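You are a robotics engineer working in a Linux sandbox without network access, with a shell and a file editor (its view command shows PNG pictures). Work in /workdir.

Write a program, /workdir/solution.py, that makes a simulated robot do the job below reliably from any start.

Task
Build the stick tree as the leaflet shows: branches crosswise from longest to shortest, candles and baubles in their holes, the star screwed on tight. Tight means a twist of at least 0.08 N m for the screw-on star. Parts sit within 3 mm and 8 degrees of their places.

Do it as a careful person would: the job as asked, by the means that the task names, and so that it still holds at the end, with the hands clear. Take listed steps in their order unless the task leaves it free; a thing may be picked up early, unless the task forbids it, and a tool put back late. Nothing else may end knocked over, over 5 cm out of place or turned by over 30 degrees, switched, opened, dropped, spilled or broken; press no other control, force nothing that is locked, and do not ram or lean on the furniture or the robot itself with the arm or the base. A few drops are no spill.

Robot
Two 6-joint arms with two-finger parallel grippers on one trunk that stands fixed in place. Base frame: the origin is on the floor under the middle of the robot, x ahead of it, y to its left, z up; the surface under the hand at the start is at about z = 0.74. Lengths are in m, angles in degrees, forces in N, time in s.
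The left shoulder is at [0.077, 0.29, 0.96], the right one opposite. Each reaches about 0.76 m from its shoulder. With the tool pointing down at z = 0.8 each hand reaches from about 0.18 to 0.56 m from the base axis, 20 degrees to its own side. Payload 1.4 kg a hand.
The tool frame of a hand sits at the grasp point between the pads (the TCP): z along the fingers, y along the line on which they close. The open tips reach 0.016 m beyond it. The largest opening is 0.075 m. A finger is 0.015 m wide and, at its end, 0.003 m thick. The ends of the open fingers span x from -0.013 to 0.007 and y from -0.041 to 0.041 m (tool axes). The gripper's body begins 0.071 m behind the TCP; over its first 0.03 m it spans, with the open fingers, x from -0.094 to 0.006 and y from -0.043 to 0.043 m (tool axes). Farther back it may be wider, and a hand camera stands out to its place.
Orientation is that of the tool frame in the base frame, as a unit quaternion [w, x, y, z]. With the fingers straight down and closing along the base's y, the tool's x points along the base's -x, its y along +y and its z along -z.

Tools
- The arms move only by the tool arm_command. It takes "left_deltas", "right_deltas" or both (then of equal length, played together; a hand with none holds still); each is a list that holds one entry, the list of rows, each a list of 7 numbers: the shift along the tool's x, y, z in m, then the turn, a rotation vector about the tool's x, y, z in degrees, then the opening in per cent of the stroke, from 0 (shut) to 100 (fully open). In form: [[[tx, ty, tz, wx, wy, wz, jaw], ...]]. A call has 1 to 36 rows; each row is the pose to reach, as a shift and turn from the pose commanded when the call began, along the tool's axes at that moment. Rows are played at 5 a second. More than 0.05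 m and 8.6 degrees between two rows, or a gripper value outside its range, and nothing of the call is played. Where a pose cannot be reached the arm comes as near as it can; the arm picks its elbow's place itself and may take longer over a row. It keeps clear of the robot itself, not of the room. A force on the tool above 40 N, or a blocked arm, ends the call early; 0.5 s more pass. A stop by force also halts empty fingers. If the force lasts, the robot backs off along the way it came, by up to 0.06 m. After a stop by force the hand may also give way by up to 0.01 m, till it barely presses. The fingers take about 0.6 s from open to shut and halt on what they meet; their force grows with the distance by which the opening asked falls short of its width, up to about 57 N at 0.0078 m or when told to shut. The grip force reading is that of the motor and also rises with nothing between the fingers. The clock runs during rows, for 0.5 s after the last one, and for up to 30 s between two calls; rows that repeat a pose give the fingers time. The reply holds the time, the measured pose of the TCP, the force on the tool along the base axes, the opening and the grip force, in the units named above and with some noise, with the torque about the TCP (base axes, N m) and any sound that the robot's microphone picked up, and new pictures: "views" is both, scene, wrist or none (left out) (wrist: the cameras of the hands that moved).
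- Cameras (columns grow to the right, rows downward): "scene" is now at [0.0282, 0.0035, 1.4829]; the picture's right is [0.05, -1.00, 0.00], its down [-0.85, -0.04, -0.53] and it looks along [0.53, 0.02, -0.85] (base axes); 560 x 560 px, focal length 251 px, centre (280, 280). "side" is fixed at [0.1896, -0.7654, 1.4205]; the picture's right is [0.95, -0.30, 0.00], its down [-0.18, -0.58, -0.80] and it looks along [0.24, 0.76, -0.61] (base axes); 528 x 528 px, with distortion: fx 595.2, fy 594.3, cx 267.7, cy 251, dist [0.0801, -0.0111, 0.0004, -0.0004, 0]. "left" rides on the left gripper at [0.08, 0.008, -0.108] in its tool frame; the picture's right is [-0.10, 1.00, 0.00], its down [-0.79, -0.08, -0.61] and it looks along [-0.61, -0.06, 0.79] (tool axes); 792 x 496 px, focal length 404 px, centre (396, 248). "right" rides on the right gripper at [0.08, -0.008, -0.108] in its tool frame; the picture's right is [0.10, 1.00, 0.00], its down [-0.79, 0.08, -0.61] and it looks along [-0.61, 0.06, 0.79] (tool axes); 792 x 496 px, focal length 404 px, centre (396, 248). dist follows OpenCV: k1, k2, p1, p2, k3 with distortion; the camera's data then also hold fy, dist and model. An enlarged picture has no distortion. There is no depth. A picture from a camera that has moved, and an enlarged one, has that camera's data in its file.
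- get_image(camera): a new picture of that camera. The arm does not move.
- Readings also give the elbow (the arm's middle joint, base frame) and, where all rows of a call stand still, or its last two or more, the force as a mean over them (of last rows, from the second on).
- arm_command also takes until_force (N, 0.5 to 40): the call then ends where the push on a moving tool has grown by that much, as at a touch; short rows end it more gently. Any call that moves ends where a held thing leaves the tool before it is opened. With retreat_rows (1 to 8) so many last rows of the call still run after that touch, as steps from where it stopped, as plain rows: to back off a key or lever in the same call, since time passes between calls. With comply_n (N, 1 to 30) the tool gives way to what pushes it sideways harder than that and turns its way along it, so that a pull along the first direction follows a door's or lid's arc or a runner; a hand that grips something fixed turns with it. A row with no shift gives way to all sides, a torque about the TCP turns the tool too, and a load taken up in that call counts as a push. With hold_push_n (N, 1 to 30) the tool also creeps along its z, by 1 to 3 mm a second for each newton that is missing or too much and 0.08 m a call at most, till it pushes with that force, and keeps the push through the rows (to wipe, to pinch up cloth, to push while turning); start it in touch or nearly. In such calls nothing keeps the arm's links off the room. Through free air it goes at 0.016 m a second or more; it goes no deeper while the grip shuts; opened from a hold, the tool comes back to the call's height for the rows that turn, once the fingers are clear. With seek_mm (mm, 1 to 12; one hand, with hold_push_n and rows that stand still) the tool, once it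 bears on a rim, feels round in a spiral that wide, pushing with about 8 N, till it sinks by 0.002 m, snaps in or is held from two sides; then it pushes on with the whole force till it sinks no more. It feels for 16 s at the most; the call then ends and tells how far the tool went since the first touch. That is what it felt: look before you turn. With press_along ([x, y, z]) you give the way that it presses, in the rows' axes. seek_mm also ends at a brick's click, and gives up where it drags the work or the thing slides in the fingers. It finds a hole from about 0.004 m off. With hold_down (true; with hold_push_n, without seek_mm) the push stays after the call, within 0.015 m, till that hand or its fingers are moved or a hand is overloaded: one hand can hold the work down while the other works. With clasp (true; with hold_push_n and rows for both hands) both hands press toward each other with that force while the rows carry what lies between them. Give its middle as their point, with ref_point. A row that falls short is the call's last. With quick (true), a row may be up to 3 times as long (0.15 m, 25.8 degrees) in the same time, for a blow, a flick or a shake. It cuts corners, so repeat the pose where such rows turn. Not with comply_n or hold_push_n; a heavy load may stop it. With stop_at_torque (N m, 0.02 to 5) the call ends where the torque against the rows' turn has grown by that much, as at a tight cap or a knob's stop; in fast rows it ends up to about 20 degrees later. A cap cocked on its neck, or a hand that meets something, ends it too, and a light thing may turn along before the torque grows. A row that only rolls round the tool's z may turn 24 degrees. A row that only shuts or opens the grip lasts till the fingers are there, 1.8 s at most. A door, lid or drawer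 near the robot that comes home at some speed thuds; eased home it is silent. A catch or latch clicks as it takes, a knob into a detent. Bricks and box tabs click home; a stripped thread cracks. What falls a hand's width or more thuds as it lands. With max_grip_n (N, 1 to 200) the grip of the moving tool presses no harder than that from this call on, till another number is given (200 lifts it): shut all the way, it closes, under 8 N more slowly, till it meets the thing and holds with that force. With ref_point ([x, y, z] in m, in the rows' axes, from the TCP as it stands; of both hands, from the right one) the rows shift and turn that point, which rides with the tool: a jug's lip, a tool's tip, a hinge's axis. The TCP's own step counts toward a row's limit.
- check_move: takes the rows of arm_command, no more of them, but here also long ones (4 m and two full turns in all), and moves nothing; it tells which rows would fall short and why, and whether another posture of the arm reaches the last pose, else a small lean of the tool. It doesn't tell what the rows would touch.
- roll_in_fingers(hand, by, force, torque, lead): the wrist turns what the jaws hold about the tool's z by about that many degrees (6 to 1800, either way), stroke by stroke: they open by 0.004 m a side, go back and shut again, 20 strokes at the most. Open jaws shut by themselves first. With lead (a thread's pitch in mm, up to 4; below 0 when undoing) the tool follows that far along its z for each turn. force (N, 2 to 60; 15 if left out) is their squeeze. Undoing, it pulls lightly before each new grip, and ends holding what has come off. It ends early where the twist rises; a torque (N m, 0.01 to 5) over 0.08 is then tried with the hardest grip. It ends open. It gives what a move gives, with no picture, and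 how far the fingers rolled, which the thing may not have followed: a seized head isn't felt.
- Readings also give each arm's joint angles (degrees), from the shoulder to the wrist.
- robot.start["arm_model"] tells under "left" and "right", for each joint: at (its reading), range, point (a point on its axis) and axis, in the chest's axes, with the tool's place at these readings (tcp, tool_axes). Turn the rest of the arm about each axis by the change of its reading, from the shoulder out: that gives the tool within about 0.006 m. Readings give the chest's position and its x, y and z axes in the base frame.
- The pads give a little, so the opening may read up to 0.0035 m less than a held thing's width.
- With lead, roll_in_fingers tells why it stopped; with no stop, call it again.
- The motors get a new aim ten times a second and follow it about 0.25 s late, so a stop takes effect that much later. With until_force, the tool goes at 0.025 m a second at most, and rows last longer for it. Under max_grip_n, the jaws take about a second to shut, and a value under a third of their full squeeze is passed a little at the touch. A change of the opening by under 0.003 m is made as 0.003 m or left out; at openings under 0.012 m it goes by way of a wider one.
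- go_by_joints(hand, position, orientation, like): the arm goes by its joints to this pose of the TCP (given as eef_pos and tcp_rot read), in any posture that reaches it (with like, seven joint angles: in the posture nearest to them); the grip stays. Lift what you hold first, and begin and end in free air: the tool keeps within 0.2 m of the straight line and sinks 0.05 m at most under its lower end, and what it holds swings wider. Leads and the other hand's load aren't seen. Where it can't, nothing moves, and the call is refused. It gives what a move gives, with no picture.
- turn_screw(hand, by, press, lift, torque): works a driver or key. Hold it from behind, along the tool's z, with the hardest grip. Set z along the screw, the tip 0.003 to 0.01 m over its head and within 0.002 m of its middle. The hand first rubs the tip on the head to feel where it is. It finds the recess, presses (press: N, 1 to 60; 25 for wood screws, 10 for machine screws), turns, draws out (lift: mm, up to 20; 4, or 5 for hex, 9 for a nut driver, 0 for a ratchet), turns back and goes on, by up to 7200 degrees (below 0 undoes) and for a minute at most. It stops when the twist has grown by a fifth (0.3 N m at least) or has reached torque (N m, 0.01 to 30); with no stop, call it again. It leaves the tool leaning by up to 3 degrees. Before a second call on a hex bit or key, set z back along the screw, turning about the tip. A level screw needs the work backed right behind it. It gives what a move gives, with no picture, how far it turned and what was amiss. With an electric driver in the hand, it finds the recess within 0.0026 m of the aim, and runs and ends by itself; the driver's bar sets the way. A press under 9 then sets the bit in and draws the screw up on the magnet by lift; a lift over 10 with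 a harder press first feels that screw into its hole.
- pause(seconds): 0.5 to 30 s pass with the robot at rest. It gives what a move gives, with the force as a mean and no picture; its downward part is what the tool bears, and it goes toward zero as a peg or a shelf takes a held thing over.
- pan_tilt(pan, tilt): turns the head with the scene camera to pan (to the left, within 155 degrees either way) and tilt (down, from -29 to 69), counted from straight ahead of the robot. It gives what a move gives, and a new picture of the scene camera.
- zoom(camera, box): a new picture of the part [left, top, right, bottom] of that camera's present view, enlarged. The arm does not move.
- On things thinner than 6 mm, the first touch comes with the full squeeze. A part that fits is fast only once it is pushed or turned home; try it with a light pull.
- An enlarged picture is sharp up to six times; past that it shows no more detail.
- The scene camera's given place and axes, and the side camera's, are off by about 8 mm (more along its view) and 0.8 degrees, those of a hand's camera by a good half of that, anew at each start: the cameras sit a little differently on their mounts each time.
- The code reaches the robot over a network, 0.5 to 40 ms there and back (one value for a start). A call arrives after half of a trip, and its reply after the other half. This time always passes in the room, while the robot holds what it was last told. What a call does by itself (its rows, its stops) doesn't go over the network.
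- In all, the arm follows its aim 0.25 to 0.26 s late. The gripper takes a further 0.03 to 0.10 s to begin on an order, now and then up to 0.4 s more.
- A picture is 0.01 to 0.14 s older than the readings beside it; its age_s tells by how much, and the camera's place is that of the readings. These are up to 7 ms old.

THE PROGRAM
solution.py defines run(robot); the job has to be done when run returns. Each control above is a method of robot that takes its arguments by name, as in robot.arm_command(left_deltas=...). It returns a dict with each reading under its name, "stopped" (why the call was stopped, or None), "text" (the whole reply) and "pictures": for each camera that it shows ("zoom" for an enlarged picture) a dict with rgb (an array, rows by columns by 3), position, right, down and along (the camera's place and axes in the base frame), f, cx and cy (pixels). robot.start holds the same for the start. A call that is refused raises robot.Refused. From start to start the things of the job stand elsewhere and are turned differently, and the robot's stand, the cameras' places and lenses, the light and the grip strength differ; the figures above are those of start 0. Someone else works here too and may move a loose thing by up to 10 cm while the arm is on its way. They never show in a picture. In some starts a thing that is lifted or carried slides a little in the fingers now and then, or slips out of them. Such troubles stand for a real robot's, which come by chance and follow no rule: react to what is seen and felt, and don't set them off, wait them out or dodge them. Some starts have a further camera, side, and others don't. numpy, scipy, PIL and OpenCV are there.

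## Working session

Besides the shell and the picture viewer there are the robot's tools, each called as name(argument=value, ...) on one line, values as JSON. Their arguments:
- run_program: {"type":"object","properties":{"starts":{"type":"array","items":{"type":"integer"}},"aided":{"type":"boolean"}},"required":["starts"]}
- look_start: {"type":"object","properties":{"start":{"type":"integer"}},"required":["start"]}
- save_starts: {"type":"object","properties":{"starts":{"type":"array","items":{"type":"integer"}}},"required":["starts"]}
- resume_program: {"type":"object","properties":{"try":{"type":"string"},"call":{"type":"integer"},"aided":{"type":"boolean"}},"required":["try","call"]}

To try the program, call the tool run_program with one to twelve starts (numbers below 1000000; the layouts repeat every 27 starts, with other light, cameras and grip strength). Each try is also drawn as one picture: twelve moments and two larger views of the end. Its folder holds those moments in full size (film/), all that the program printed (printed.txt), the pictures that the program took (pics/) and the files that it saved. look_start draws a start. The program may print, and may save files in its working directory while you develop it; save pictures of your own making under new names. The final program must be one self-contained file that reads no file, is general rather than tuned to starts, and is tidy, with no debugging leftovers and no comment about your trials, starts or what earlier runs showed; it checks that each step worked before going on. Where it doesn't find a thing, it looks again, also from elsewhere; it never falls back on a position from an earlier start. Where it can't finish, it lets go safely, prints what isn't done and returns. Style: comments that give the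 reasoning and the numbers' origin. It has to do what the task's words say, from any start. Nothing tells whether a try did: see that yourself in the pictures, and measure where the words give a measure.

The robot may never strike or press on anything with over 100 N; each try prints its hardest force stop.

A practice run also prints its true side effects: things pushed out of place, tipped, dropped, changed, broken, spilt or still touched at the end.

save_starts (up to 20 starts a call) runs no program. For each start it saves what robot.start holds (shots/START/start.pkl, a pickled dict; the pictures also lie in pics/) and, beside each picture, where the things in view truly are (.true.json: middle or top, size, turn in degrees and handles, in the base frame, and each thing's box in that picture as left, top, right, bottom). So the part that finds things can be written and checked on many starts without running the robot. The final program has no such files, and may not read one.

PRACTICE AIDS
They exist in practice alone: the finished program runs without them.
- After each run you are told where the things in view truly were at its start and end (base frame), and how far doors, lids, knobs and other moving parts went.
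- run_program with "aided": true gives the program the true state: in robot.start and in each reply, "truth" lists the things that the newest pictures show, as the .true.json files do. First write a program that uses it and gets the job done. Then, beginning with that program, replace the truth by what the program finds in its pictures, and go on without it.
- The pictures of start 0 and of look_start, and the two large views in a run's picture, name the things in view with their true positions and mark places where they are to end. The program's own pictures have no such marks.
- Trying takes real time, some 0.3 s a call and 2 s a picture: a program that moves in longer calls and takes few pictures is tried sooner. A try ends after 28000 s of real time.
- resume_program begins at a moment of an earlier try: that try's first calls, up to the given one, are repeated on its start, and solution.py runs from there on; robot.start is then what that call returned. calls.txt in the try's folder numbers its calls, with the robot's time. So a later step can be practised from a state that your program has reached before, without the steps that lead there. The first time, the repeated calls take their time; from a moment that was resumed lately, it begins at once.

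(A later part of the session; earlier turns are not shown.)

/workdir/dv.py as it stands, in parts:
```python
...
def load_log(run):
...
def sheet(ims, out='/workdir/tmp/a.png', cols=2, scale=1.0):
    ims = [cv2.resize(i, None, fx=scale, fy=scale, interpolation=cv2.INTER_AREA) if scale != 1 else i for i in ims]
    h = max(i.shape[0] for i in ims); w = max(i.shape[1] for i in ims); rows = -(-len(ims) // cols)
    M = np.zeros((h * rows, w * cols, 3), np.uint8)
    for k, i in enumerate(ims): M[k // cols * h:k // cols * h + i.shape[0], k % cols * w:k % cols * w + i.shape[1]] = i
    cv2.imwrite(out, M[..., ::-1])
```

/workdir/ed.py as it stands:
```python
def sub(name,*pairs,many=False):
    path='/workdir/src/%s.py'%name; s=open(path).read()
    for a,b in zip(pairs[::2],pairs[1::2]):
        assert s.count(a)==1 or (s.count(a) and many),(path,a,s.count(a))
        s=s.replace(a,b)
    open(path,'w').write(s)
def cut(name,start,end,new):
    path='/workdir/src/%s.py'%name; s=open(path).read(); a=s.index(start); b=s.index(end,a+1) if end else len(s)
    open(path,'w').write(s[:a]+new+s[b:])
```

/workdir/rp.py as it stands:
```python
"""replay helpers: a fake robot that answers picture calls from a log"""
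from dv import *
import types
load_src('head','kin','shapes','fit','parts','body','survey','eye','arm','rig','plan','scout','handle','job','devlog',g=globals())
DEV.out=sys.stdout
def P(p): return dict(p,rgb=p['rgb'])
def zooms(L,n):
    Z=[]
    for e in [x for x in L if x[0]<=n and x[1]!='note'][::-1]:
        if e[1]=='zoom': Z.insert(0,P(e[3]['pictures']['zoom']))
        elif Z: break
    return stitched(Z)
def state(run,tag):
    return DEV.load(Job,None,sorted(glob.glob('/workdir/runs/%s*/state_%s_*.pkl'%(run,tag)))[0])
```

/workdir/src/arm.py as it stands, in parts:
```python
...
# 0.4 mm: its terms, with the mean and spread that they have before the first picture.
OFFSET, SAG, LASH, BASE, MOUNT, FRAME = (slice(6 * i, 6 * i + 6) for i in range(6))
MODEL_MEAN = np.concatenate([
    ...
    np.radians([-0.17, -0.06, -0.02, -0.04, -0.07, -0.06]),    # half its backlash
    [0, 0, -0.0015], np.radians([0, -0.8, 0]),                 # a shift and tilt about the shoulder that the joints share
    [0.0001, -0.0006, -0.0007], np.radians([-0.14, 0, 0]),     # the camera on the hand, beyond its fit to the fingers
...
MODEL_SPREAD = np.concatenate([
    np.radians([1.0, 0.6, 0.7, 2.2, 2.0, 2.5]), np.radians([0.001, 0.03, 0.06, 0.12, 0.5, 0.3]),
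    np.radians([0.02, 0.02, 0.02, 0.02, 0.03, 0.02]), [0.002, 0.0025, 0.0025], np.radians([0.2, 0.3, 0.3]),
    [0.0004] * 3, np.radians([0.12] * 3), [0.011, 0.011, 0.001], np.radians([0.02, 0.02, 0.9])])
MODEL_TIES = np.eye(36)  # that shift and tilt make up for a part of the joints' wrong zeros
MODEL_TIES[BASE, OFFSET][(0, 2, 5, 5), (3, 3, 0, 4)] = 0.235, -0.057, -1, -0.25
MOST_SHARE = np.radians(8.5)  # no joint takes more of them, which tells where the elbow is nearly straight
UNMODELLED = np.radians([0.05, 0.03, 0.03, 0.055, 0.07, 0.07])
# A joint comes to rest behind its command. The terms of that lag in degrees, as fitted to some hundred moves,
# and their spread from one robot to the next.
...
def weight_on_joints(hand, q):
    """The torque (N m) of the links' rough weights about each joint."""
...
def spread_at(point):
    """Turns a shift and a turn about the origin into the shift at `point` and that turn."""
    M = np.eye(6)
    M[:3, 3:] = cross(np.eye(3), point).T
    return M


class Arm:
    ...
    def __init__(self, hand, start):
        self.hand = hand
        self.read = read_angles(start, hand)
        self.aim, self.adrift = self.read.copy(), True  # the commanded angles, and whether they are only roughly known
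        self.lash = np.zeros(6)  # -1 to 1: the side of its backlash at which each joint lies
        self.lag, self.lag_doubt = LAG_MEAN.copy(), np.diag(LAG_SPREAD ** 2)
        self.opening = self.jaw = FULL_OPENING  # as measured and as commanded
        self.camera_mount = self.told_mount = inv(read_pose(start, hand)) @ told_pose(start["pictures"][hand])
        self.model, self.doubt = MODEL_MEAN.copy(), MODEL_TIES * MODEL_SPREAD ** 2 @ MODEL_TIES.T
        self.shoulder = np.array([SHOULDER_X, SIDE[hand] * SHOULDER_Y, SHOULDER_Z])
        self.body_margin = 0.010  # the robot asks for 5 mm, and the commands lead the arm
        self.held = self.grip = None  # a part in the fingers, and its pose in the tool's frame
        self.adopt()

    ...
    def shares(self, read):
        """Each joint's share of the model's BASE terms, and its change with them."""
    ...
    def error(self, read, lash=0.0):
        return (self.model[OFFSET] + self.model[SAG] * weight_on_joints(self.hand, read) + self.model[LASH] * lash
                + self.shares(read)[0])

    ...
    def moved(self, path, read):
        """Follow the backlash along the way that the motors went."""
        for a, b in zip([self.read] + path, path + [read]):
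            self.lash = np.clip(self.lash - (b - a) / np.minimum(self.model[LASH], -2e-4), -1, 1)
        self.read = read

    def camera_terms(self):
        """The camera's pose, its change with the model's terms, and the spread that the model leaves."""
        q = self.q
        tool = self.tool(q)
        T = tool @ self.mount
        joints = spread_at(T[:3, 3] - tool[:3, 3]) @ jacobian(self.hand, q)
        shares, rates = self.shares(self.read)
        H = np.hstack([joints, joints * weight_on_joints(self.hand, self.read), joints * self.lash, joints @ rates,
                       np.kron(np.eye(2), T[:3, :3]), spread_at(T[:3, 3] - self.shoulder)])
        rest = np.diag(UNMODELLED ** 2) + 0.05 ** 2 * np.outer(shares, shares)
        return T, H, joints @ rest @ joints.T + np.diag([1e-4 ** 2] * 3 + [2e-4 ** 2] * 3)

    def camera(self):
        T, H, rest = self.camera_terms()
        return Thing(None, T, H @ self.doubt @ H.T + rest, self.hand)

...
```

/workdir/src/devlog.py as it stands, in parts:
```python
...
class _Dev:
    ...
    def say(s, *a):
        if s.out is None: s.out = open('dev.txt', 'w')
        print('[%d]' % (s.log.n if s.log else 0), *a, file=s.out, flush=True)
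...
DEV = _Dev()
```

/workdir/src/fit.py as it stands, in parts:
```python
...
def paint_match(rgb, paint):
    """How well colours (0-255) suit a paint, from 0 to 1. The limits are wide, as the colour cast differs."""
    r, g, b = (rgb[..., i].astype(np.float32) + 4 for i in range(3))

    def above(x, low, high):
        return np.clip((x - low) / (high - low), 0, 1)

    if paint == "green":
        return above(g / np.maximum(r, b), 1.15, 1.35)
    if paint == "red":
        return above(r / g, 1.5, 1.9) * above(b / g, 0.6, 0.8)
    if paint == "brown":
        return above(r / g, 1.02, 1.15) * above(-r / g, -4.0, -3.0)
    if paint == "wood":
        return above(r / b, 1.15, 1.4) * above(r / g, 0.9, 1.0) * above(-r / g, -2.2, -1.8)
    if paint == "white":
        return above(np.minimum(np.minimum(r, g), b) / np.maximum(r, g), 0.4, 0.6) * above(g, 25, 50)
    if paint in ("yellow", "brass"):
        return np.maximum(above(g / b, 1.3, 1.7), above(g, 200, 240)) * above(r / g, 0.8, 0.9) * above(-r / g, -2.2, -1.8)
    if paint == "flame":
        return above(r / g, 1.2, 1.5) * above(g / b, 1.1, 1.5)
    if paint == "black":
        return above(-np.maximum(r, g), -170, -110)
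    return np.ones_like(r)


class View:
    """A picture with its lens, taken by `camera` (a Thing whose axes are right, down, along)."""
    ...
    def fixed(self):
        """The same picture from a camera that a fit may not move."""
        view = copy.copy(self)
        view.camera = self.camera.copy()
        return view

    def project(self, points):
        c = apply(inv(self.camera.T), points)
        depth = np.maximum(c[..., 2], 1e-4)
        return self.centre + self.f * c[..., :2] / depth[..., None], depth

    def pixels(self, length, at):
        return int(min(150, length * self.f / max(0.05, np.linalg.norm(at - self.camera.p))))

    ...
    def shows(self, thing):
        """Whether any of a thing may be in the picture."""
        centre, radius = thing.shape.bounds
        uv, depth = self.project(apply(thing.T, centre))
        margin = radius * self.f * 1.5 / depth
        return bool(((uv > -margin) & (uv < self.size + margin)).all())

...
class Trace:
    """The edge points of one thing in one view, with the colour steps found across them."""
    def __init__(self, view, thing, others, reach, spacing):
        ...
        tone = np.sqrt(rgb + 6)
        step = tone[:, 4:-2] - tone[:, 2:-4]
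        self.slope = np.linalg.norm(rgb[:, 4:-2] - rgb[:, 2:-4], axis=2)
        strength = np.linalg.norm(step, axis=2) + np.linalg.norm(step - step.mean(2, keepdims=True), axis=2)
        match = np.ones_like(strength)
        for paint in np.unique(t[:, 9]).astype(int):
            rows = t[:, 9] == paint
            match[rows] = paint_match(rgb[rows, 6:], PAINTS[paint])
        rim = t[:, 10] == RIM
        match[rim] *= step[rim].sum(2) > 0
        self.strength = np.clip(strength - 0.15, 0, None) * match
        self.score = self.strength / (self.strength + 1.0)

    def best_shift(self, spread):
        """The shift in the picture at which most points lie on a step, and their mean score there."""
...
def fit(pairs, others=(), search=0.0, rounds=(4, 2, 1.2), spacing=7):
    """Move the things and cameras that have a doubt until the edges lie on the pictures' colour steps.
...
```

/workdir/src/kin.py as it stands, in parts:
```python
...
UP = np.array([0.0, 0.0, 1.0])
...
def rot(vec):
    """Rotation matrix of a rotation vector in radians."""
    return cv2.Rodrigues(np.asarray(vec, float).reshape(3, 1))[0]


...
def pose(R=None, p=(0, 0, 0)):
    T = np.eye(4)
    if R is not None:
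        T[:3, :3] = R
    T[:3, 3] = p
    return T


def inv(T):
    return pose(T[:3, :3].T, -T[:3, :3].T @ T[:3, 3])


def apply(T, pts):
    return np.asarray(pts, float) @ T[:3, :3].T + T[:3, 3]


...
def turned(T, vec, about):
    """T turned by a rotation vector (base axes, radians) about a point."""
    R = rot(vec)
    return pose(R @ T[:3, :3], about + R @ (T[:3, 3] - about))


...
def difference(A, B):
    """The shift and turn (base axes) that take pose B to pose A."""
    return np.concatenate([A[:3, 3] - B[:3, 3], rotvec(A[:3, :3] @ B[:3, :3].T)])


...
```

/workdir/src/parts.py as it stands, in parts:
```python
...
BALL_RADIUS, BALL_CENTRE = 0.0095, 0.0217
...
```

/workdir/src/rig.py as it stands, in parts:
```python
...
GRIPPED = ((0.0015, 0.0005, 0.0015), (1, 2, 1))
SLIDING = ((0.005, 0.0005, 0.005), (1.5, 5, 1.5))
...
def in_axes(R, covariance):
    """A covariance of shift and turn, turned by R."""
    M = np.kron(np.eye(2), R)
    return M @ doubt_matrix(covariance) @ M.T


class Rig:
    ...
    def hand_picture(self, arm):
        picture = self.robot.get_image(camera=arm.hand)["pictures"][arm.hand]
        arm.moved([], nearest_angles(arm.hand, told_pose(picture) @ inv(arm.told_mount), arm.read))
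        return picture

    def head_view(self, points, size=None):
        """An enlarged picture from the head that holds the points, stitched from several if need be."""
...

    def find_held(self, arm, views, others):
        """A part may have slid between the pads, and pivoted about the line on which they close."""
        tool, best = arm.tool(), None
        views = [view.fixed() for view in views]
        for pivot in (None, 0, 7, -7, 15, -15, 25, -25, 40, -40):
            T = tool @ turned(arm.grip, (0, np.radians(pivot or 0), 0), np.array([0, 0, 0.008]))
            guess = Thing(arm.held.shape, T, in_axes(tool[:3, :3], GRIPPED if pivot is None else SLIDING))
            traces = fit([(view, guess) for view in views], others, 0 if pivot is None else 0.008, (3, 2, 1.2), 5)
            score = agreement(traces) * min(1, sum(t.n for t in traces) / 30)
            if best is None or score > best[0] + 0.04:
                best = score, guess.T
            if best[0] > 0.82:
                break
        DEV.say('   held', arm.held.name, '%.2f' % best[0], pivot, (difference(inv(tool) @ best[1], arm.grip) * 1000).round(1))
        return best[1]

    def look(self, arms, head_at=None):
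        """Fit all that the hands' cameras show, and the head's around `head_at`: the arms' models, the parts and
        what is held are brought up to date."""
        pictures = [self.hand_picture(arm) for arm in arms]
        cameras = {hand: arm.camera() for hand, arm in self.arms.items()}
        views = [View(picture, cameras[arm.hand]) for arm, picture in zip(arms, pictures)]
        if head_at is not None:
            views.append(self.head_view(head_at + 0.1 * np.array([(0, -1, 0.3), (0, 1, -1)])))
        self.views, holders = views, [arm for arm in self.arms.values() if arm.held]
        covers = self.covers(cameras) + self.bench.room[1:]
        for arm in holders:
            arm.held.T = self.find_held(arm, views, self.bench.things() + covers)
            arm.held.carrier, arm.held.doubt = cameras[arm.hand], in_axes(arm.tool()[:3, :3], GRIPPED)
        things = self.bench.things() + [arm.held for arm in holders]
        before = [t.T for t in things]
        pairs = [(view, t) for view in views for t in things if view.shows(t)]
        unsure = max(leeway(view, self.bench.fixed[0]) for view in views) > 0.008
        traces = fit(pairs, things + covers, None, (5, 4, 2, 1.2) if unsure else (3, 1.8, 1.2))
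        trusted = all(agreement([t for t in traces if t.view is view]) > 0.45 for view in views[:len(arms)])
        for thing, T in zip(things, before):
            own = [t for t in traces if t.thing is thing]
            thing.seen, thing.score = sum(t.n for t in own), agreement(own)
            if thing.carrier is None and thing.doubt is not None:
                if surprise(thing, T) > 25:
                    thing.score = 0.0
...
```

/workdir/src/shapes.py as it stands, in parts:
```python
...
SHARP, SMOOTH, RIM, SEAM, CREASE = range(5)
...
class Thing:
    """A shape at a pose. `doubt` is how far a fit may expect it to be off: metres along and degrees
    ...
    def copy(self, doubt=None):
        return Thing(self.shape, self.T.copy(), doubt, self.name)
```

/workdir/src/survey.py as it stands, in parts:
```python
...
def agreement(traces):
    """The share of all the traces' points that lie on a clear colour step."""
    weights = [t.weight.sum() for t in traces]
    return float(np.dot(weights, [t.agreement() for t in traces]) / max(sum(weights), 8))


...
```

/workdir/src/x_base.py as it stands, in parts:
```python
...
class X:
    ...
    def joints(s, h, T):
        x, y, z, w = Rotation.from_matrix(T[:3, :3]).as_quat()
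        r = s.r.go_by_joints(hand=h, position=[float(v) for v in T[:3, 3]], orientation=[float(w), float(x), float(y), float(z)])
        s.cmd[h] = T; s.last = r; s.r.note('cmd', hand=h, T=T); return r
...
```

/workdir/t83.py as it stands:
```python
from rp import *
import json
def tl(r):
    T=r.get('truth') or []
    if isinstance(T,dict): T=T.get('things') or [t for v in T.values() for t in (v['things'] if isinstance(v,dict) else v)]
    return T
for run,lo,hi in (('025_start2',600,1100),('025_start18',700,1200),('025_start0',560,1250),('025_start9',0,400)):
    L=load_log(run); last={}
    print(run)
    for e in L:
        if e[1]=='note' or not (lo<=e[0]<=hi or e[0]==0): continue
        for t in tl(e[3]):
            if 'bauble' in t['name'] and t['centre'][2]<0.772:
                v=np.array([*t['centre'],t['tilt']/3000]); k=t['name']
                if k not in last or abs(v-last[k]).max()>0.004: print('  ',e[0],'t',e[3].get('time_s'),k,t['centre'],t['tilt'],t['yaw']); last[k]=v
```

```bash
cd /workdir && export OMP_NUM_THREADS=1; python - <<'EOF'
s=open('t83.py').read()
s=s.replace("last={}","last=[]").replace("if k not in last or abs(v-last[k]).max()>0.004: print('  ',e[0],'t',e[3].get('time_s'),k,t['centre'],t['tilt'],t['yaw']); last[k]=v","if t['tilt']>20 and all(abs(v-u).max()>0.003 for u in last): print('  ',e[0],e[3].get('time_s'),t['centre'],t['tilt'],t['yaw']); last.append(v)")
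open('t83.py','w').write(s)
EOF
python t83.py | head -60
```

```text
025_start2
   0 0.0 [0.542, 0.404, 0.757] 75 66.0
   600 940.4 [0.538, 0.405, 0.757] 75 66.0
   857 1383.7 [0.38, -0.098, 0.764] 55 -116.0
   858 1385.3 [0.38, -0.098, 0.76] 55 -116.0
   859 1386.6 [0.388, -0.097, 0.76] 113 -65.0
025_start18
   798 1144.8 [0.398, -0.105, 0.764] 21 -92.0
   799 1146.1 [0.339, -0.119, 0.757] 75 -87.0
   1108 1608.4 [0.403, -0.122, 0.769] 81 43.0
   1109 1610.0 [0.404, -0.121, 0.762] 81 43.0
   1110 1611.1 [0.408, -0.124, 0.757] 75 36.0
025_start0
   628 996.7 [0.443, 0.309, 0.764] 30 29.0
   630 1000.0 [0.44, 0.33, 0.76] 113 59.0
   659 1051.4 [0.448, 0.259, 0.767] 87 155.0
   660 1053.0 [0.448, 0.259, 0.759] 87 155.0
   661 1054.1 [0.45, 0.263, 0.757] 75 178.0
   698 1130.9 [0.324, 0.176, 0.764] 47 -13.0
   699 1132.5 [0.324, 0.176, 0.761] 48 -13.0
   700 1134.6 [0.322, 0.17, 0.757] 75 63.0
025_start9
   0 0.0 [0.65, -0.388, 0.748] 75 -104.0
```

```bash
cd /workdir && export OMP_NUM_THREADS=1; cat dl.sh; cat lh.py; grep -h "line up bauble\|^\[[0-9]*\] tip" runs/025_start0/dev.txt | awk '{gsub(/ +/," ");print}' | awk -F'[][]' '$2>560' | cut -c1-75 | head -70
```

```text
awk -F'[][]' -v a=$2 -v b=$3 '$2>=a && $2<=b' runs/$1/dev.txt | grep -v -E "survey|saved${4:+|$4}" | cut -c1-${5:-130}
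"""lh.py RUN scale cols half n[:view] ... crops round the held (or named) thing; raw and overlay side by side"""
from dv import *
load_src('head','kin','shapes','fit','parts','body','survey',g=globals())
import os
def look_pictures(L,n):
    i=[k for k,e in enumerate(L) if e[1]=='note' and e[2]['tag']=='look' and e[0]==n][0]; rec=L[i][2]; out=[]
    for name,pts,T in rec['views']:
        if name in HANDS: p=[e for e in L[:i] if name in (e[3].get('pictures') or {})][-1][3]['pictures'][name]; out.append((name,dict(p,rgb=p['rgb']),pts,T))
    return out,rec
if __name__=='__main__':
  L=load_log(sys.argv[1]); scale=float(sys.argv[2]); cols=int(sys.argv[3]); half=int(sys.argv[4]); ims=[]
  for a in sys.argv[5:]:
    raw=a[0]=='r'; a=a.lstrip('r').split(':'); V,rec=look_pictures(L,int(a[0])); nm,TT,_,sc=rec['things'][-1]
    held=[t for t in rec['things'] if t[0]==os.environ.get('NAME','bauble')]
    tip=apply(V[0][3]@inv(pose(np.array([[-.1,1,0],[-.79,-.08,-.61],[-.61,-.06,.79]]).T,(.08,0,-.108))),(0,0,0.01))
    nm,TT,_,sc=min(held,key=lambda t:np.linalg.norm(t[1][:3,3]-tip))
    for k,(name,p,pts,T) in enumerate(V):
        if len(a)>1 and a[1] and int(a[1])!=k: continue
        c=apply(inv(T)@TT,SHAPES[nm].bounds[0]); u,v=int(p['cx']+p['f']*c[0]/c[2]),int(p['cy']+p['f']*c[1]/c[2])
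        u=min(max(u,half),792-half); v=min(max(v,half),496-half); box=[u-half,v-half,u+half,v+half]
        im=cv2.resize(p['rgb'][box[1]:box[3],box[0]:box[2]],None,fx=scale,fy=scale,interpolation=cv2.INTER_CUBIC).copy()
        for u,v,g in [] if raw else pts: cv2.circle(im,(int(((u-box[0]+.5)*scale-.5)*16),int(((v-box[1]+.5)*scale-.5)*16)),20,(0,255,255) if g else (255,0,255),-1,cv2.LINE_AA,4)
        cv2.putText(im,'%s %s %.2f'%(a[0],name,sc),(4,16),0,0.55,(255,255,0),2); ims.append(im)
  sheet(ims,cols=cols)
[567] line up bauble score 0.74 19 on 0.99 154 [ -0.52 -1.23 -30.63] [-1.2 
[572] line up bauble score 0.77 19 on 0.96 154 [ 0.18 -0.33 -0.88] [ 0.4 -0
[574] tip [ 1. 1.5 11.2] scores 0.73 0.98 carrier [0. 0.] 0.002085321117192
[576] line up bauble score 0.62 21 on 0.97 155 [-0.11 0.36 -5.82] [ 2.5 -6.
[581] line up bauble score 0.57 21 on 0.98 156 [ 1.39 1. -1.28] [-0.3 0.4 0
[585] line up bauble score 0.50 22 on 0.99 155 [ 2.74 0.01 -0.86] [ 2.1 -5.
[592] line up bauble score 0.70 19 on 1.00 135 [ 0.26 -0.16 -30.93] [-0.6 0
[597] line up bauble score 0.61 21 on 1.00 140 [ 6.68 -0.56 0.39] [ 4.7 -17
[601] line up bauble score 0.70 20 on 1.00 103 [-4.89 -1.34 -0.65] [ -4.4 1
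[606] line up bauble score 0.63 21 on 0.99 147 [-1.89 -0.14 0.83] [-2.3 11.
[609] line up bauble score 0.69 21 on 0.98 135 [-1.04 0.05 2.1 ] [ 0.6 -0.8
[613] line up bauble score 0.59 22 on 0.98 132 [13.28 0.47 -1.12] [ 7.1 -31
[616] line up bauble score 0.71 21 on 1.00 99 [-17.59 -1.09 -24.31] [ -3.9 
[622] tip [ -7. -12.2 13.5] scores 0.73 0.98 carrier [0. 0.] 0.002085321117
[624] line up bauble score 0.46 23 on 1.00 138 [ 16.21 -0.27 -12.6 ] [ 10.1
[692] line up bauble score 0.26 38 on 0.96 123 [ -8.4 -1. -32.07] [ 1.9 13.
[731] line up bauble score 0.68 37 on 0.98 152 [ 3.43 -1.31 -25.07] [-0.8 -
[734] line up bauble score 0.58 38 on 1.00 152 [ 0.35 -1.05 -0.25] [-2.5 -6
[737] line up bauble score 0.62 35 on 0.98 162 [ 0.68 -0.61 -0.1 ] [-0.1 1.
[742] line up bauble score 0.61 32 on 0.93 157 [ 0.56 -0.78 1.71] [-0.1 0.7
[747] line up bauble score 0.56 34 on 0.95 155 [-0.32 0.26 1.55] [-0.1 0.8 
[752] line up bauble score 0.61 35 on 0.99 142 [-0.85 0.32 -1.96] [-0.7 -1.
[757] line up bauble score 0.51 34 on 0.93 158 [ 0.96 -0.49 1.98] [ 0. 1.1 
[762] tip [-0.6 -0.1 7.1] scores 0.55 0.97 carrier [-1. 4.] 1.2378677157118
[784] line up bauble score 0.66 40 on 0.94 115 [ 2.14 -0.87 -30.96] [-0.8 1
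[790] line up bauble score 0.57 26 on 0.96 110 [-1.42 -0.2 -1.01] [-0.2 1.7
[796] line up bauble score 0.65 28 on 0.97 114 [-0.02 0.12 0.11] [-0.2 0.7 
[799] tip [-0.2 -0.7 10.1] scores 0.55 0.95 carrier [-3. -5.] 3.04543261661
[823] line up bauble score 0.94 33 on 0.81 81 [ 0.27 -0.33 -33.59] [-0.7 -1
[828] line up bauble score 0.83 18 on 0.83 75 [ 0.45 -0.34 0.44] [ 0.9 -0.3
[831] tip [-5.7 -5.2 9.6] scores 0.19 0.83 carrier [ -2. -14.] 90.487548962
[834] line up bauble score 0.76 21 on 0.86 72 [-0.35 0.12 -2.64] [ 1.1 -0.1
[837] line up bauble score 0.72 19 on 0.83 70 [-0.19 -0.72 -0.06] [-0.5 0.1
[842] line up bauble score 0.83 18 on 0.81 71 [-0.03 0.59 0.69] [ 0.2 -0.1 
[845] tip [-1.3 0.6 9.3] scores 0.45 0.70 carrier [ -1. -16.] 89.9497110214
[848] line up bauble score 0.71 21 on 0.83 70 [ 1.53 1.98 -0.64] [ 0. -0.4 
[853] line up bauble score 0.72 18 on 0.76 70 [-0.74 -0.15 1.55] [-0.2 0.1 
[858] line up bauble score 0.79 21 on 0.84 73 [-1.42 -0.54 -1.89] [1.4 0.1 
[864] line up bauble score 0.72 18 on 0.82 69 [0.45 1.01 1.31] [-0.7 -0.1 -
[869] line up bauble score 0.72 18 on 0.83 69 [ 0.83 -0.27 1.71] [-0.2 -0.2
[874] line up bauble score 0.83 21 on 0.83 71 [ 2.3 0.51 -0.69] [-0.3 0.1 -
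[879] line up bauble score 0.78 18 on 0.82 72 [0.2 0.85 0.51] [ 0.1 -0.1 0.
[885] tip [-0.5 0.4 8.6] scores 0.36 0.79 carrier [ -3. -16.] 89.3596796213
[888] line up bauble score 0.78 20 on 0.76 73 [-0.42 -0.3 -0.94] [ 0.5 -0. 
[891] tip [-1.4 1.2 9.2] scores 0.46 0.77 carrier [ -1. -12.] 88.4676708379
[894] line up bauble score 0.85 21 on 0.78 74 [ 0.86 -0.26 -3.52] [ 0.7 -0.
[899] line up bauble score 0.79 20 on 0.79 71 [-0.02 -0.74 -0.55] [-0.8 0.3
[904] line up bauble score 0.78 18 on 0.78 71 [-0.07 0.27 1.99] [ 0.1 -0.2 
[909] line up bauble score 0.78 17 on 0.75 71 [ 1.76 -0.89 3.81] [ 0.2 -0.3
[914] line up bauble score 0.76 20 on 0.73 73 [-0.36 -0.38 -0.79] [ 0.3 -0.
[917] tip [-1.4 1.1 8.5] scores 0.36 0.77 carrier [ -1. -14.] 88.4084304555
[920] line up bauble score 0.78 18 on 0.81 72 [0.61 0.66 0.29] [-0.2 -0.2 0
[925] line up bauble score 0.56 18 on 0.79 71 [-0.44 1.78 1.9 ] [ 0.1 -0. 0
[928] line up bauble score 0.81 18 on 0.83 73 [-0.35 -0.06 0.16] [ 0.1 -0.1
[931] tip [-1. 1.1 8.8] scores 0.31 0.75 carrier [ -1. -16.] 88.20898582288
[934] line up bauble score 0.80 21 on 0.77 74 [-0.65 -0.02 -1.55] [ 0.2 0.1
[939] line up bauble score 0.81 21 on 0.77 76 [ 0.14 -2.16 -2.21] [-0.4 0. 
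[943] line up bauble score 0.83 18 on 0.76 73 [-0.25 -0.9 0.99] [-1.2 -0.2 
[948] line up bauble score 0.85 18 on 0.73 78 [-0.71 -0.41 -0.09] [ 0.6 -0.
[953] line up bauble score 0.83 21 on 0.80 76 [ 0.33 0.04 -0.87] [ 0. -0.1 
[956] tip [-0.2 0.1 10.2] scores 0.47 0.74 carrier [ -3. -13.] 89.065862010
[959] line up bauble score 0.90 21 on 0.83 74 [-0.09 0.42 -3.92] [0.6 0.4 0
[963] line up bauble score 0.75 18 on 0.84 72 [-0.44 -1.04 0.84] [-0.1 0.1 
[967] line up bauble score 0.79 18 on 0.84 71 [0.39 0.03 0.69] [-0.6 0.1 -0
[970] tip [ 7.4 14. 3.2] scores 0.24 0.80 carrier [ -2. -16.] 89.0061891325
[981] line up bauble score 0.84 25 on 0.94 248 [ 2.66 1.16 -29.19] [ 4.7 -4
[987] line up bauble score 0.88 25 on 0.90 224 [-1.34 -0.34 -0.08] [-0.3 -0
[992] line up bauble score 0.91 25 on 0.90 223 [-1.3 0.35 -0.32] [-0.5 0. -
[997] line up bauble score 0.87 24 on 0.87 218 [0.22 0.62 2.79] [ 0.6 -0.9 
[1002] line up bauble score 0.88 25 on 0.89 220 [-0.32 -0.05 1.1 ] [ 0.3 -0
```

```bash
cd /workdir && export OMP_NUM_THREADS=1; python lh.py 025_start0 2.2 5 55 572 597 613 757 762 828 845 917 956
```

```text
(no output)
```

View /workdir/tmp/a.png

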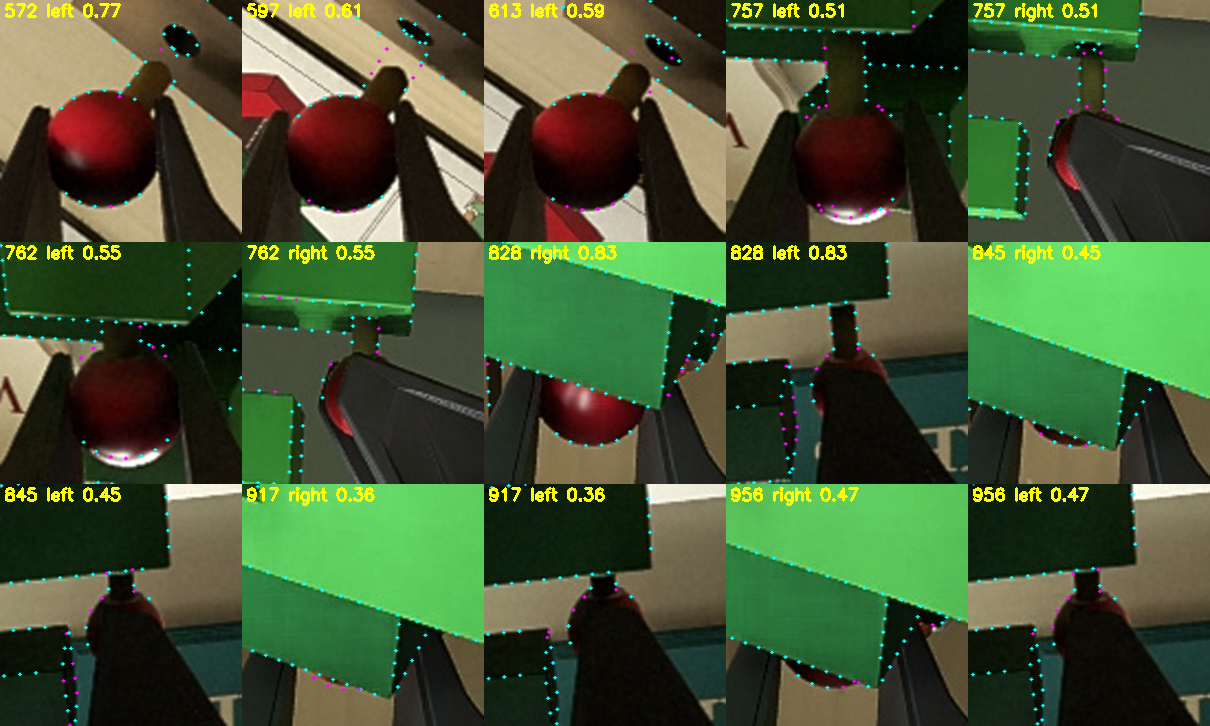

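```bash
cd /workdir && ls runs | tr '\n' ' '; ls runs/025_start0 | head -30 | tr '\n' ' '; echo; grep -c "" runs/02[345]*/calls.txt; grep "TROUBLE" runs/02[345]*/dev.txt | grep -v "missed the star" | cut -c6-110; df -h /workdir | tail -1
```

```text
003_start0 004_start0 005_start0 006_start0 006_start1 006_start2 006_start4 007_start11 007_start19 007_start23 007_start9 008_start0 009_start0 010_start0 010_start18 011_start0 012_start0 013_start0 013_start18 013_start4 013_start9 014_start0 014_start18 014_start4 014_start9 015_start0 015_start12 015_start18 015_start4 016_start12 017_start12 018_start18 019_start18 020_start18 021_start18 022_start18 023_start0 023_start12 023_start18 023_start9 024_start20 025_start0 025_start18 025_start2 025_start9 calls.txt dev.txt film film.png log00.pkl log01.pkl log02.pkl pics printed.txt solution.py state_awake_44.pkl state_n10_383.pkl state_n11_432.pkl state_n12_489.pkl state_n13_519.pkl state_n14_767.pkl state_n15_807.pkl state_n16_1182.pkl state_n17_1250.pkl state_n1_94.pkl state_n2_132.pkl state_n3_165.pkl state_n4_203.pkl state_n5_238.pkl state_n6_267.pkl state_n7_299.pkl state_n8_327.pkl state_n9_356.pkl 
runs/023_start0/calls.txt:380
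runs/023_start12/calls.txt:115
runs/023_start18/calls.txt:536
runs/023_start9/calls.txt:631
runs/024_start20/calls.txt:264
runs/025_start0/calls.txt:1366
runs/025_start18/calls.txt:1189
runs/025_start2/calls.txt:1049
runs/025_start9/calls.txt:368
023_start0/dev.txt:[244] TROUBLE no free way for the right arm
023_start0/dev.txt:[245] TROUBLE no free way for the right arm
023_start0/dev.txt:[246] TROUBLE no free way for the right arm
023_start0/dev.txt:[247] TROUBLE no free way for the right arm
023_start0/dev.txt:[248] TROUBLE no free way for the right arm
023_start0/dev.txt:[249] TROUBLE no free way for the right arm
023_start0/dev.txt:[328] TROUBLE an arm fell short
023_start0/dev.txt:[335] TROUBLE an arm fell short
023_start0/dev.txt:[342] TROUBLE an arm fell short
023_start0/dev.txt:[349] TROUBLE an arm fell short
023_start0/dev.txt:[356] TROUBLE an arm fell short
023_start0/dev.txt:[363] TROUBLE an arm fell short
023_start0/dev.txt:[370] TROUBLE an arm fell short
023_start0/dev.txt:[377] TROUBLE an arm fell short
023_start12/dev.txt:[64] TROUBLE the bauble lies otherwise than it seemed
023_start12/dev.txt:[71] TROUBLE the bauble is not where it was
023_start12/dev.txt:[79] TROUBLE the bauble is not where it was
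023_start12/dev.txt:[86] TROUBLE the bauble is not where it was
023_start12/dev.txt:[93] TROUBLE the bauble is not where it was
023_start12/dev.txt:[100] TROUBLE the bauble is not where it was
023_start12/dev.txt:[107] TROUBLE the bauble is not where it was
023_start12/dev.txt:[114] TROUBLE the bauble is not where it was
023_start18/dev.txt:[84] TROUBLE the branch 1 is not where it was
023_start18/dev.txt:[259] TROUBLE the branch 5 slipped out of the fingers
023_start18/dev.txt:[318] TROUBLE the branch 6 slipped out of the fingers
023_start18/dev.txt:[380] TROUBLE the branch 7 sits badly in the fingers
023_start18/dev.txt:[404] TROUBLE the fingers do not get round the branch 7
023_start18/dev.txt:[527] TROUBLE a straight way is out of the right arm's reach
023_start18/dev.txt:[528] TROUBLE a straight way is out of the right arm's reach
023_start18/dev.txt:[529] TROUBLE a straight way is out of the right arm's reach
023_start18/dev.txt:[530] TROUBLE a straight way is out of the right arm's reach
023_start18/dev.txt:[531] TROUBLE a straight way is out of the right arm's reach
023_start18/dev.txt:[532] TROUBLE a straight way is out of the right arm's reach
023_start18/dev.txt:[533] TROUBLE a straight way is out of the right arm's reach
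023_start18/dev.txt:[534] TROUBLE a straight way is out of the right arm's reach
023_start9/dev.txt:[46] TROUBLE the bauble lies otherwise than it seemed
023_start9/dev.txt:[323] TROUBLE the branch 8 is not where it was
023_start9/dev.txt:[457] TROUBLE a straight way is out of the right arm's reach
023_start9/dev.txt:[560] TROUBLE the bauble lies otherwise than it seemed
023_start9/dev.txt:[570] TROUBLE the bauble is not where it was
023_start9/dev.txt:[580] TROUBLE the bauble is not where it was
023_start9/dev.txt:[590] TROUBLE the bauble is not where it was
023_start9/dev.txt:[600] TROUBLE the bauble is not where it was
023_start9/dev.txt:[610] TROUBLE the bauble is not where it was
023_start9/dev.txt:[620] TROUBLE the bauble is not where it was
023_start9/dev.txt:[630] TROUBLE the bauble is not where it was
025_start0/dev.txt:[97] TROUBLE the branch 1 is not where it was
025_start0/dev.txt:[556] TROUBLE the bauble or the branch 6 is not where it should be
025_start0/dev.txt:[585] TROUBLE the bauble or the rack is not where it should be
025_start0/dev.txt:[624] TROUBLE the bauble or the rack is not where it should be
025_start0/dev.txt:[655] TROUBLE the bauble sits badly in the fingers
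025_start0/dev.txt:[692] TROUBLE the bauble or the branch 6 is not where it should be
025_start0/dev.txt:[971] TROUBLE the bauble does not find its hole
025_start18/dev.txt:[791] TROUBLE the bauble does not find its hole
025_start18/dev.txt:[867] TROUBLE the bauble or the branch 6 is not where it should be
025_start18/dev.txt:[872] TROUBLE the bauble sits badly in the fingers
025_start18/dev.txt:[1099] TROUBLE the bauble or the branch 5 is not where it should be
025_start18/dev.txt:[1123] TROUBLE the bauble is not where it was
025_start18/dev.txt:[1135] TROUBLE the bauble is not where it was
025_start18/dev.txt:[1144] TROUBLE there is no way to take the bauble
025_start18/dev.txt:[1155] TROUBLE the bauble is not where it was
025_start18/dev.txt:[1164] TROUBLE there is no way to take the bauble
025_start18/dev.txt:[1177] TROUBLE the bauble is not where it was
025_start18/dev.txt:[1188] TROUBLE there is no way to take the bauble
025_start2/dev.txt:[363] TROUBLE the candle or the branch 2 is not where it should be
025_start2/dev.txt:[446] TROUBLE the candle or the branch 2 is not where it should be
025_start2/dev.txt:[641] TROUBLE the candle or the branch 2 is not where it should be
025_start2/dev.txt:[852] TROUBLE the bauble sits badly in the fingers
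025_start2/dev.txt:[887] TROUBLE the bauble lies otherwise than it seemed
025_start2/dev.txt:[916] TROUBLE the bauble lies otherwise than it seemed
025_start2/dev.txt:[939] TROUBLE the bauble lies otherwise than it seemed
025_start2/dev.txt:[962] TROUBLE the bauble lies otherwise than it seemed
025_start2/dev.txt:[985] TROUBLE the bauble lies otherwise than it seemed
025_start2/dev.txt:[1017] TROUBLE the bauble lies otherwise than it seemed
025_start2/dev.txt:[1048] TROUBLE the bauble is not where it was
025_start9/dev.txt:[52] TROUBLE the rod is not where it was
025_start9/dev.txt:[127] TROUBLE the rod jams
025_start9/dev.txt:[130] TROUBLE there is no place for the rod
025_start9/dev.txt:[155] TROUBLE the rod lies otherwise than it seemed
025_start9/dev.txt:[168] TROUBLE the rod lies otherwise than it seemed
025_start9/dev.txt:[239] TROUBLE the rod is not to be seen
025_start9/dev.txt:[321] TROUBLE the rod is not to be seen
025_start9/dev.txt:[368] TROUBLE the rod is not to be seen
/dev/vda        252G  3.6G   78G   5% /
```

```bash
cd /workdir && export OMP_NUM_THREADS=1; sed -n '/^class Thing/,$p' src/shapes.py; cat src/body.py | sed -n '/^class Solids/,$p'
```

```text
class Thing:
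    """A shape at a pose. `doubt` is how far a fit may expect it to be off: metres along and degrees
    about the base axes, or their covariance; None holds it fast. It moves along with its `carrier`."""

    def __init__(self, shape, T, doubt=None, name="", carrier=None):
        self.shape, self.T, self.doubt, self.name, self.carrier = shape, T, doubt, name, carrier
        self.seen, self.score = 0, 0.0  # its edge points in the last look, and the share of them that fitted
        self.found_from, self.votes = None, 0.0  # for a bauble whose posture is open

    @property
    def p(self):
        return self.T[:3, 3]

    def copy(self, doubt=None):
        return Thing(self.shape, self.T.copy(), doubt, self.name)
class Solids:
    """Things to keep off, and the beads of another arm, for quick measures of the gap to them."""

    def __init__(self, things, beads=None):
        rows = [(inv(t.T @ T), half, radius) for t in things for T, half, radius in t.shape.solids]
        self.turn = np.hstack([T[:3, :3].T for T, _, _ in rows])
        self.shift = np.hstack([T[:3, 3] for T, _, _ in rows])
        self.half, self.radius = np.hstack([half for _, half, _ in rows]), np.array([r for _, _, r in rows])
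        self.beads = beads

    def gaps(self, beads):
        """For each bead, the distance to the nearest solid; below 0 inside one."""
        out = abs(beads[:, :3] @ self.turn + self.shift) - self.half
        x, y, z = out[:, 0::3], out[:, 1::3], out[:, 2::3]
        far = np.sqrt(np.maximum(x, 0) ** 2 + np.maximum(y, 0) ** 2 + np.maximum(z, 0) ** 2)
        far = (far + np.minimum(np.maximum(np.maximum(x, y), z), 0) - self.radius).min(1)
        if self.beads is not None:
            far = np.minimum(far, (cdist(beads[:, :3], self.beads[:, :3]) - self.beads[:, 3]).min(1))
        return far - beads[:, 3]

    def gap(self, beads):
        return float(self.gaps(beads).min())


class Cover:
    """Beads as something that hides what lies behind them from a camera."""

    def __init__(self, beads, margin=0.0015, carrier=None):
        self.beads, self.margin, self.carrier = beads, margin, carrier
        self.T, self.shape, self.bounds = np.eye(4), self, (np.zeros(3), np.inf)

    def hides(self, eye, points, margin):
        centres = self.beads[:, :3] - eye
        apart = np.linalg.norm(centres, axis=1)
        keep = apart > self.beads[:, 3] + 0.03  # a hand's camera is not hidden by its own mount
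        sight = points - eye
        length = np.linalg.norm(sight, axis=1, keepdims=True)
        along = sight / length @ centres[keep].T
        reach = np.clip(along, 0, length)
        return (apart[keep] ** 2 - 2 * along * reach + reach ** 2 < (self.beads[keep, 3] + margin) ** 2).any(1)


def find_way(arm, carried, goal, solids, margin, tries, rng):
    """Joint angles from the arm's own to the goal whose straight links keep `margin` from the solids, or None.
    Two trees grow toward each other, from near the direct line outward; then corners are cut."""
    start = arm.q
    ends = [(beads, solids.gap(beads)) for beads in (arm.beads(start, carried), arm.beads(goal, carried))]
    least_room = min(2, arm.room(start) - 0.5, arm.room(goal) - 0.5)

    def room(q):
        """The gap beyond what is asked. An end that lies closer than the margin has to be left at a slope."""
        beads = arm.beads(q, carried)
        need = min([margin] + [g - 0.003 + 0.2 * abs(beads - b).max() for b, g in ends])
        return solids.gap(beads) - need if arm.room(q) >= least_room else -1.0

    def reach(a, b):
        """The share of the way from a to b that is free."""
        length, s = max(abs(b - a) @ (0.6, 0.6, 0.5, 0.3, 0.25, 0.15), 1e-6), 0.0
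        step = 0.004
        while s < 1:
            ahead = min(1.0, s + step / length)
            spare = room(a + ahead * (b - a))
            if spare < 0:
                return s
            s, step = ahead, max(0.006, spare)
        return 1.0

    def escape(q):
        """Out of a tight place, as under a branch, the tool does best to go straight and mostly level."""
        ways, gaps = [[q]], [solids.gap(arm.beads(q, carried))]
        for attempt in range(tries // 2):
            way = ways[rng.integers(len(ways)) if attempt % 2 else np.argmax(gaps)]
            aim = arm.solve(shifted(arm.tool(way[-1]), 0.04 * rng.normal(size=3) * (1, 1, 2 * rng.random() ** 2)))
            if max(gaps) < margin + 0.025 and aim is not None and reach(way[-1], aim) == 1:
                ways.append(way + [aim])
                gaps.append(solids.gap(arm.beads(aim, carried)))
        return ways[np.argmax(gaps)]

    if reach(start, goal) == 1:
        return [start, goal]
    trees = [[escape(start)], [escape(goal)]]
    for attempt in range(tries):
        aim = start + rng.random() * (goal - start) + rng.normal(size=6) * min(0.15 + attempt / 150, 0.9)
        aim[1] -= 0.1
        ways = []
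        for tree in trees if attempt % 2 else trees[::-1]:
            near = min(tree, key=lambda way: abs(way[-1] - aim).sum())
            share = reach(near[-1], aim)
            if share < 0.15:
                break
            aim = near[-1] + (share if share == 1 else 0.8 * share) * (aim - near[-1])
            tree.append(near + [aim])
            ways.append(tree[-1])
        if len(ways) == 2 and np.allclose(ways[0][-1], ways[1][-1]):
            first, second = ways if attempt % 2 else ways[::-1]
            way = first + second[-2::-1]
            for _ in range(40):
                i, j = np.sort(rng.integers(0, len(way) - 1, 2))
                a, b = (way[k] + rng.choice([0, rng.random(), 1]) * (way[k + 1] - way[k]) for k in (i, j))
                if i < j and reach(a, b) == 1:
                    way = way[:i + 1] + [a, b] + way[j + 1:]
                    way = [q for k, q in enumerate(way) if k == 0 or abs(q - way[k - 1]).max() > 1e-9]
            return way
    return None
```

```bash
cd /workdir && export OMP_NUM_THREADS=1; cat > t84.py <<'EOF'
from rp import *
L=load_log('025_start9'); p=zooms(L,185); job=state('025_start9','awake'); v=View(p,job.head); print(v.size,v.f)
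uv=v.project(np.array([0.354,-0.086,0.755]))[0].astype(int); print(uv)
s=v.soft; crop=lambda im:im[uv[1]-200:uv[1]+150,uv[0]-250:uv[0]+250]
def over(x,t,k=1):
    x=np.clip(x,0,255).astype(np.uint8); return np.clip((x.astype(int)-cv2.medianBlur(x,2*int(0.04*v.f)+1))*k+128,0,255).astype(np.uint8)
g=lambda x:np.dstack([x]*3)
ratio=160*(s[...,2]+4)/(s[...,0]+4)
sheet([np.ascontiguousarray(crop(x)) for x in (v.rgb,g(over(s[...,:2].min(2)-s[...,2],22,4)),g(over(ratio,0,4)))],cols=3)
EOF
python t84.py
```

```text
[1610  577] 1010.0
[855 363]
```

View /workdir/tmp/a.png

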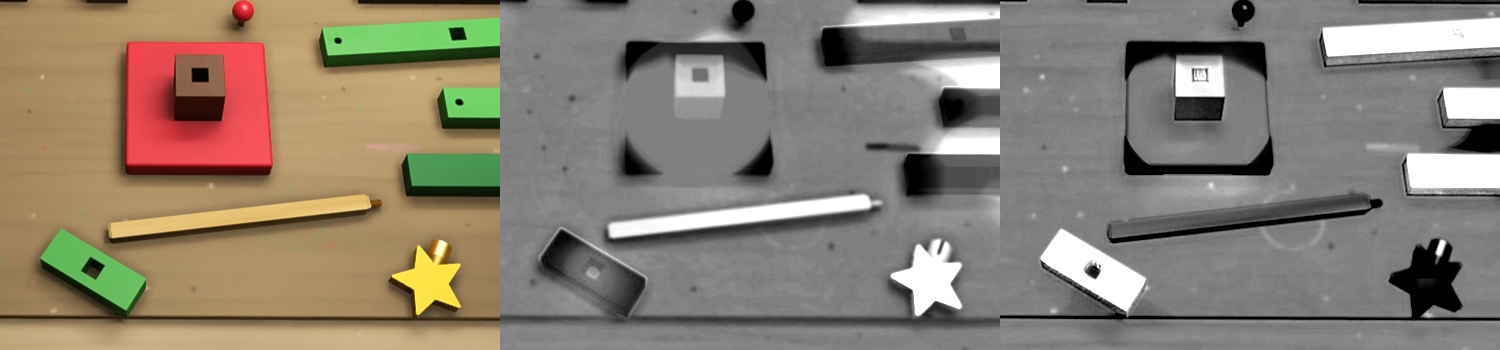

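```bash
cd /workdir && export OMP_NUM_THREADS=1; cat > e3.py <<'EOF'
from ed import *
# ---- arm: local terms
sub('arm','OFFSET, SAG, LASH, BASE, MOUNT, FRAME = (slice(6 * i, 6 * i + 6) for i in range(6))','OFFSET, SAG, LASH, LOCAL, BASE, MOUNT, FRAME = (slice(6 * i, 6 * i + 6) for i in range(7))',
'''    [0, 0, -0.0015], np.radians''','''    np.zeros(6),                                               # what holds only near the present posture
    [0, 0, -0.0015], np.radians''',
'''np.radians([0.02, 0.02, 0.02, 0.02, 0.03, 0.02]), [0.002, 0.0025, 0.0025], np.radians([0.2, 0.3, 0.3]),
    [0.0004] * 3, np.radians([0.12] * 3), [0.011''','''np.radians([0.02, 0.02, 0.02, 0.02, 0.03, 0.02]), np.radians([0.05, 0.04, 0.04, 0.06, 0.07, 0.07]),
    [0.002, 0.0025, 0.0025], np.radians([0.2, 0.3, 0.3]), [0.0004] * 3, np.radians([0.12] * 3),
    [0.011''','np.eye(36)','np.eye(42)',
'UNMODELLED = np.radians([0.05, 0.03, 0.03, 0.055, 0.07, 0.07])\n','',
'MOST_SHARE =','MODEL_DOUBT = MODEL_TIES * MODEL_SPREAD ** 2 @ MODEL_TIES.T\nMOST_SHARE =',
'MODEL_MEAN.copy(), MODEL_TIES * MODEL_SPREAD ** 2 @ MODEL_TIES.T','MODEL_MEAN.copy(), MODEL_DOUBT',
'                + self.shares(read)[0])','                + self.model[LOCAL] + self.shares(read)[0])',
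'''        """Follow the backlash along the way that the motors went."""
''','''        """Follow the backlash along the way that the motors went, and let the local terms fade."""
''','''-1, 1)
        self.read = read
''','''-1, 1)
        keep = np.ones(len(self.model))
        keep[LOCAL] = math.exp(-0.03 * bool(path) - 3 * abs(read - self.read).max())
        self.read, self.model, self.doubt = read, keep * self.model, np.outer(keep, keep) * self.doubt
        loose = 0.05 * self.shares(read)[0]
        self.doubt[LOCAL, LOCAL] += (1 - keep.min() ** 2) * (MODEL_DOUBT[LOCAL, LOCAL] + np.outer(loose, loose))
''')
cut('arm','        shares, rates = self.shares(self.read)','    def camera(self)','''        H = np.hstack([joints, joints * weight_on_joints(self.hand, self.read), joints * self.lash, joints,
                       joints @ self.shares(self.read)[1], np.kron(np.eye(2), T[:3, :3]), spread_at(T[:3, 3] - self.shoulder)])
        return T, H, 3e-4 ** 2 * joints @ joints.T + np.diag([1e-4 ** 2] * 3 + [2e-4 ** 2] * 3)

''')
# ---- fit
sub('fit','return above(r / b, 1.15, 1.4) * above(r / g, 0.9, 1.0)','return above(r / b, 1.15, 1.4) * above(r / g, 0.8, 0.9)',
'''        rim = t[:, 10] == RIM
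''','''        if reach < 10:  # deep shade shows no colour, but a step close to its expected place counts there too
            match = np.maximum(match, np.clip((55 - rgb[:, 6:].max(2)) / 25, 0, 0.9))
        rim = t[:, 10] == RIM
''')
# ---- rig
cut('rig','    def find_held(self','        self.views, holders =','''    def find_held(self, arm, views, others):
        """A part may have slid between the pads, and pivoted about the line on which they close; a ball may also
        have swung sideways. Another pose than the known one has to explain some edge points more."""
        tool, views, ball = arm.tool(), [view.fixed() for view in views], arm.held.name == "bauble"
        about = apply(arm.grip, BALL_CENTRE * UP) if ball else 0.008 * UP

        def tried(grip, doubt, search, cost):
            guess = Thing(arm.held.shape, tool @ grip, in_axes(tool[:3, :3], doubt))
            traces = fit([(view, guess) for view in views], others, search, (3, 2, 1.2), 5)
            return sum(t.weight.sum() for t in traces) * (agreement(traces) - 0.3) - cost, agreement(traces), guess.T

        def promise(turn):
            guess = Thing(arm.held.shape, tool @ turned(arm.grip, turn, about))
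            traces = [Trace(view, guess, others, 3 + view.pixels(0.006, guess.p), 5) for view in views]
            return sum(t.weight.sum() * (t.best_shift(2)[1] - 0.2) for t in traces if t.n) - 3 * np.linalg.norm(turn)

        found = [tried(arm.grip, GRIPPED, 0, 0)]
        if found[0][1] < 0.82:
            turns = np.radians(list(itertools.product((0, 11, -11, 22, -22) if ball else (0,), (0, 7, -7, 15, -15, 25, -25, 40, -40), (0,))))
            found += [tried(turned(arm.grip, turn, about), ROLLING if ball else SLIDING, 0.008, 2 + 5 * np.linalg.norm(turn))
                      for turn in sorted(turns, key=promise)[-4:]]
        best = max(found, key=lambda f: f[0])
        DEV.say('   held', arm.held.name, np.round([f[:2] for f in found], 2).tolist(), (difference(inv(tool) @ best[2], arm.grip) * 1000).round(1))
        return best[2]

    def find_camera(self, view, covers):
        """Bring a camera whose pose is only roughly known close to it, from several starts within its doubt."""
        found = []
        for attempt in range(8):
            off = self.rng.multivariate_normal(np.zeros(6), view.camera.doubt) * (attempt > 0)
            trial = view.fixed()
            trial.camera = Thing(None, pose(rot(off[3:]) @ view.camera.T[:3, :3], view.camera.p + off[:3]), view.camera.doubt)
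            things = [t.copy(t.doubt) for t in self.bench.things() if trial.shows(t)]
            found.append((agreement(fit([(trial, t) for t in things], covers, None, (5, 4, 2, 1.2))), trial.camera.T))
            if found[-1][0] > 0.85:
                break
        DEV.say('   camera', view.camera.name, np.round([f[0] for f in found], 2))
        return max(found, key=lambda f: f[0])

    def look(self, arms, head_at=None):
        """Fit all that the hands' cameras show, and the head's around `head_at`: the arms' models, the parts and
        what is held are brought up to date. Returns whether the pictures agreed well enough for that."""
        pictures = [self.hand_picture(arm) for arm in arms]
        cameras = {hand: arm.camera() for hand, arm in self.arms.items()}
        views = [View(picture, cameras[arm.hand]) for arm, picture in zip(arms, pictures)]
        if head_at is not None:
            views.append(self.head_view(head_at + 0.1 * np.array([(0, -1, 0.3), (0, 1, -1)])))
''')
EOF
python e3.py; grep -n "self.views, holders" -A12 src/rig.py | head -5
```

```text
243:        self.views, holders = views, [arm for arm in self.arms.values() if arm.held]
244-        covers = self.covers(cameras) + self.bench.room[1:]
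245-        for arm in holders:
246-            arm.held.T = self.find_held(arm, views, self.bench.things() + covers)
247-            arm.held.carrier, arm.held.doubt = cameras[arm.hand], in_axes(arm.tool()[:3, :3], GRIPPED)
```

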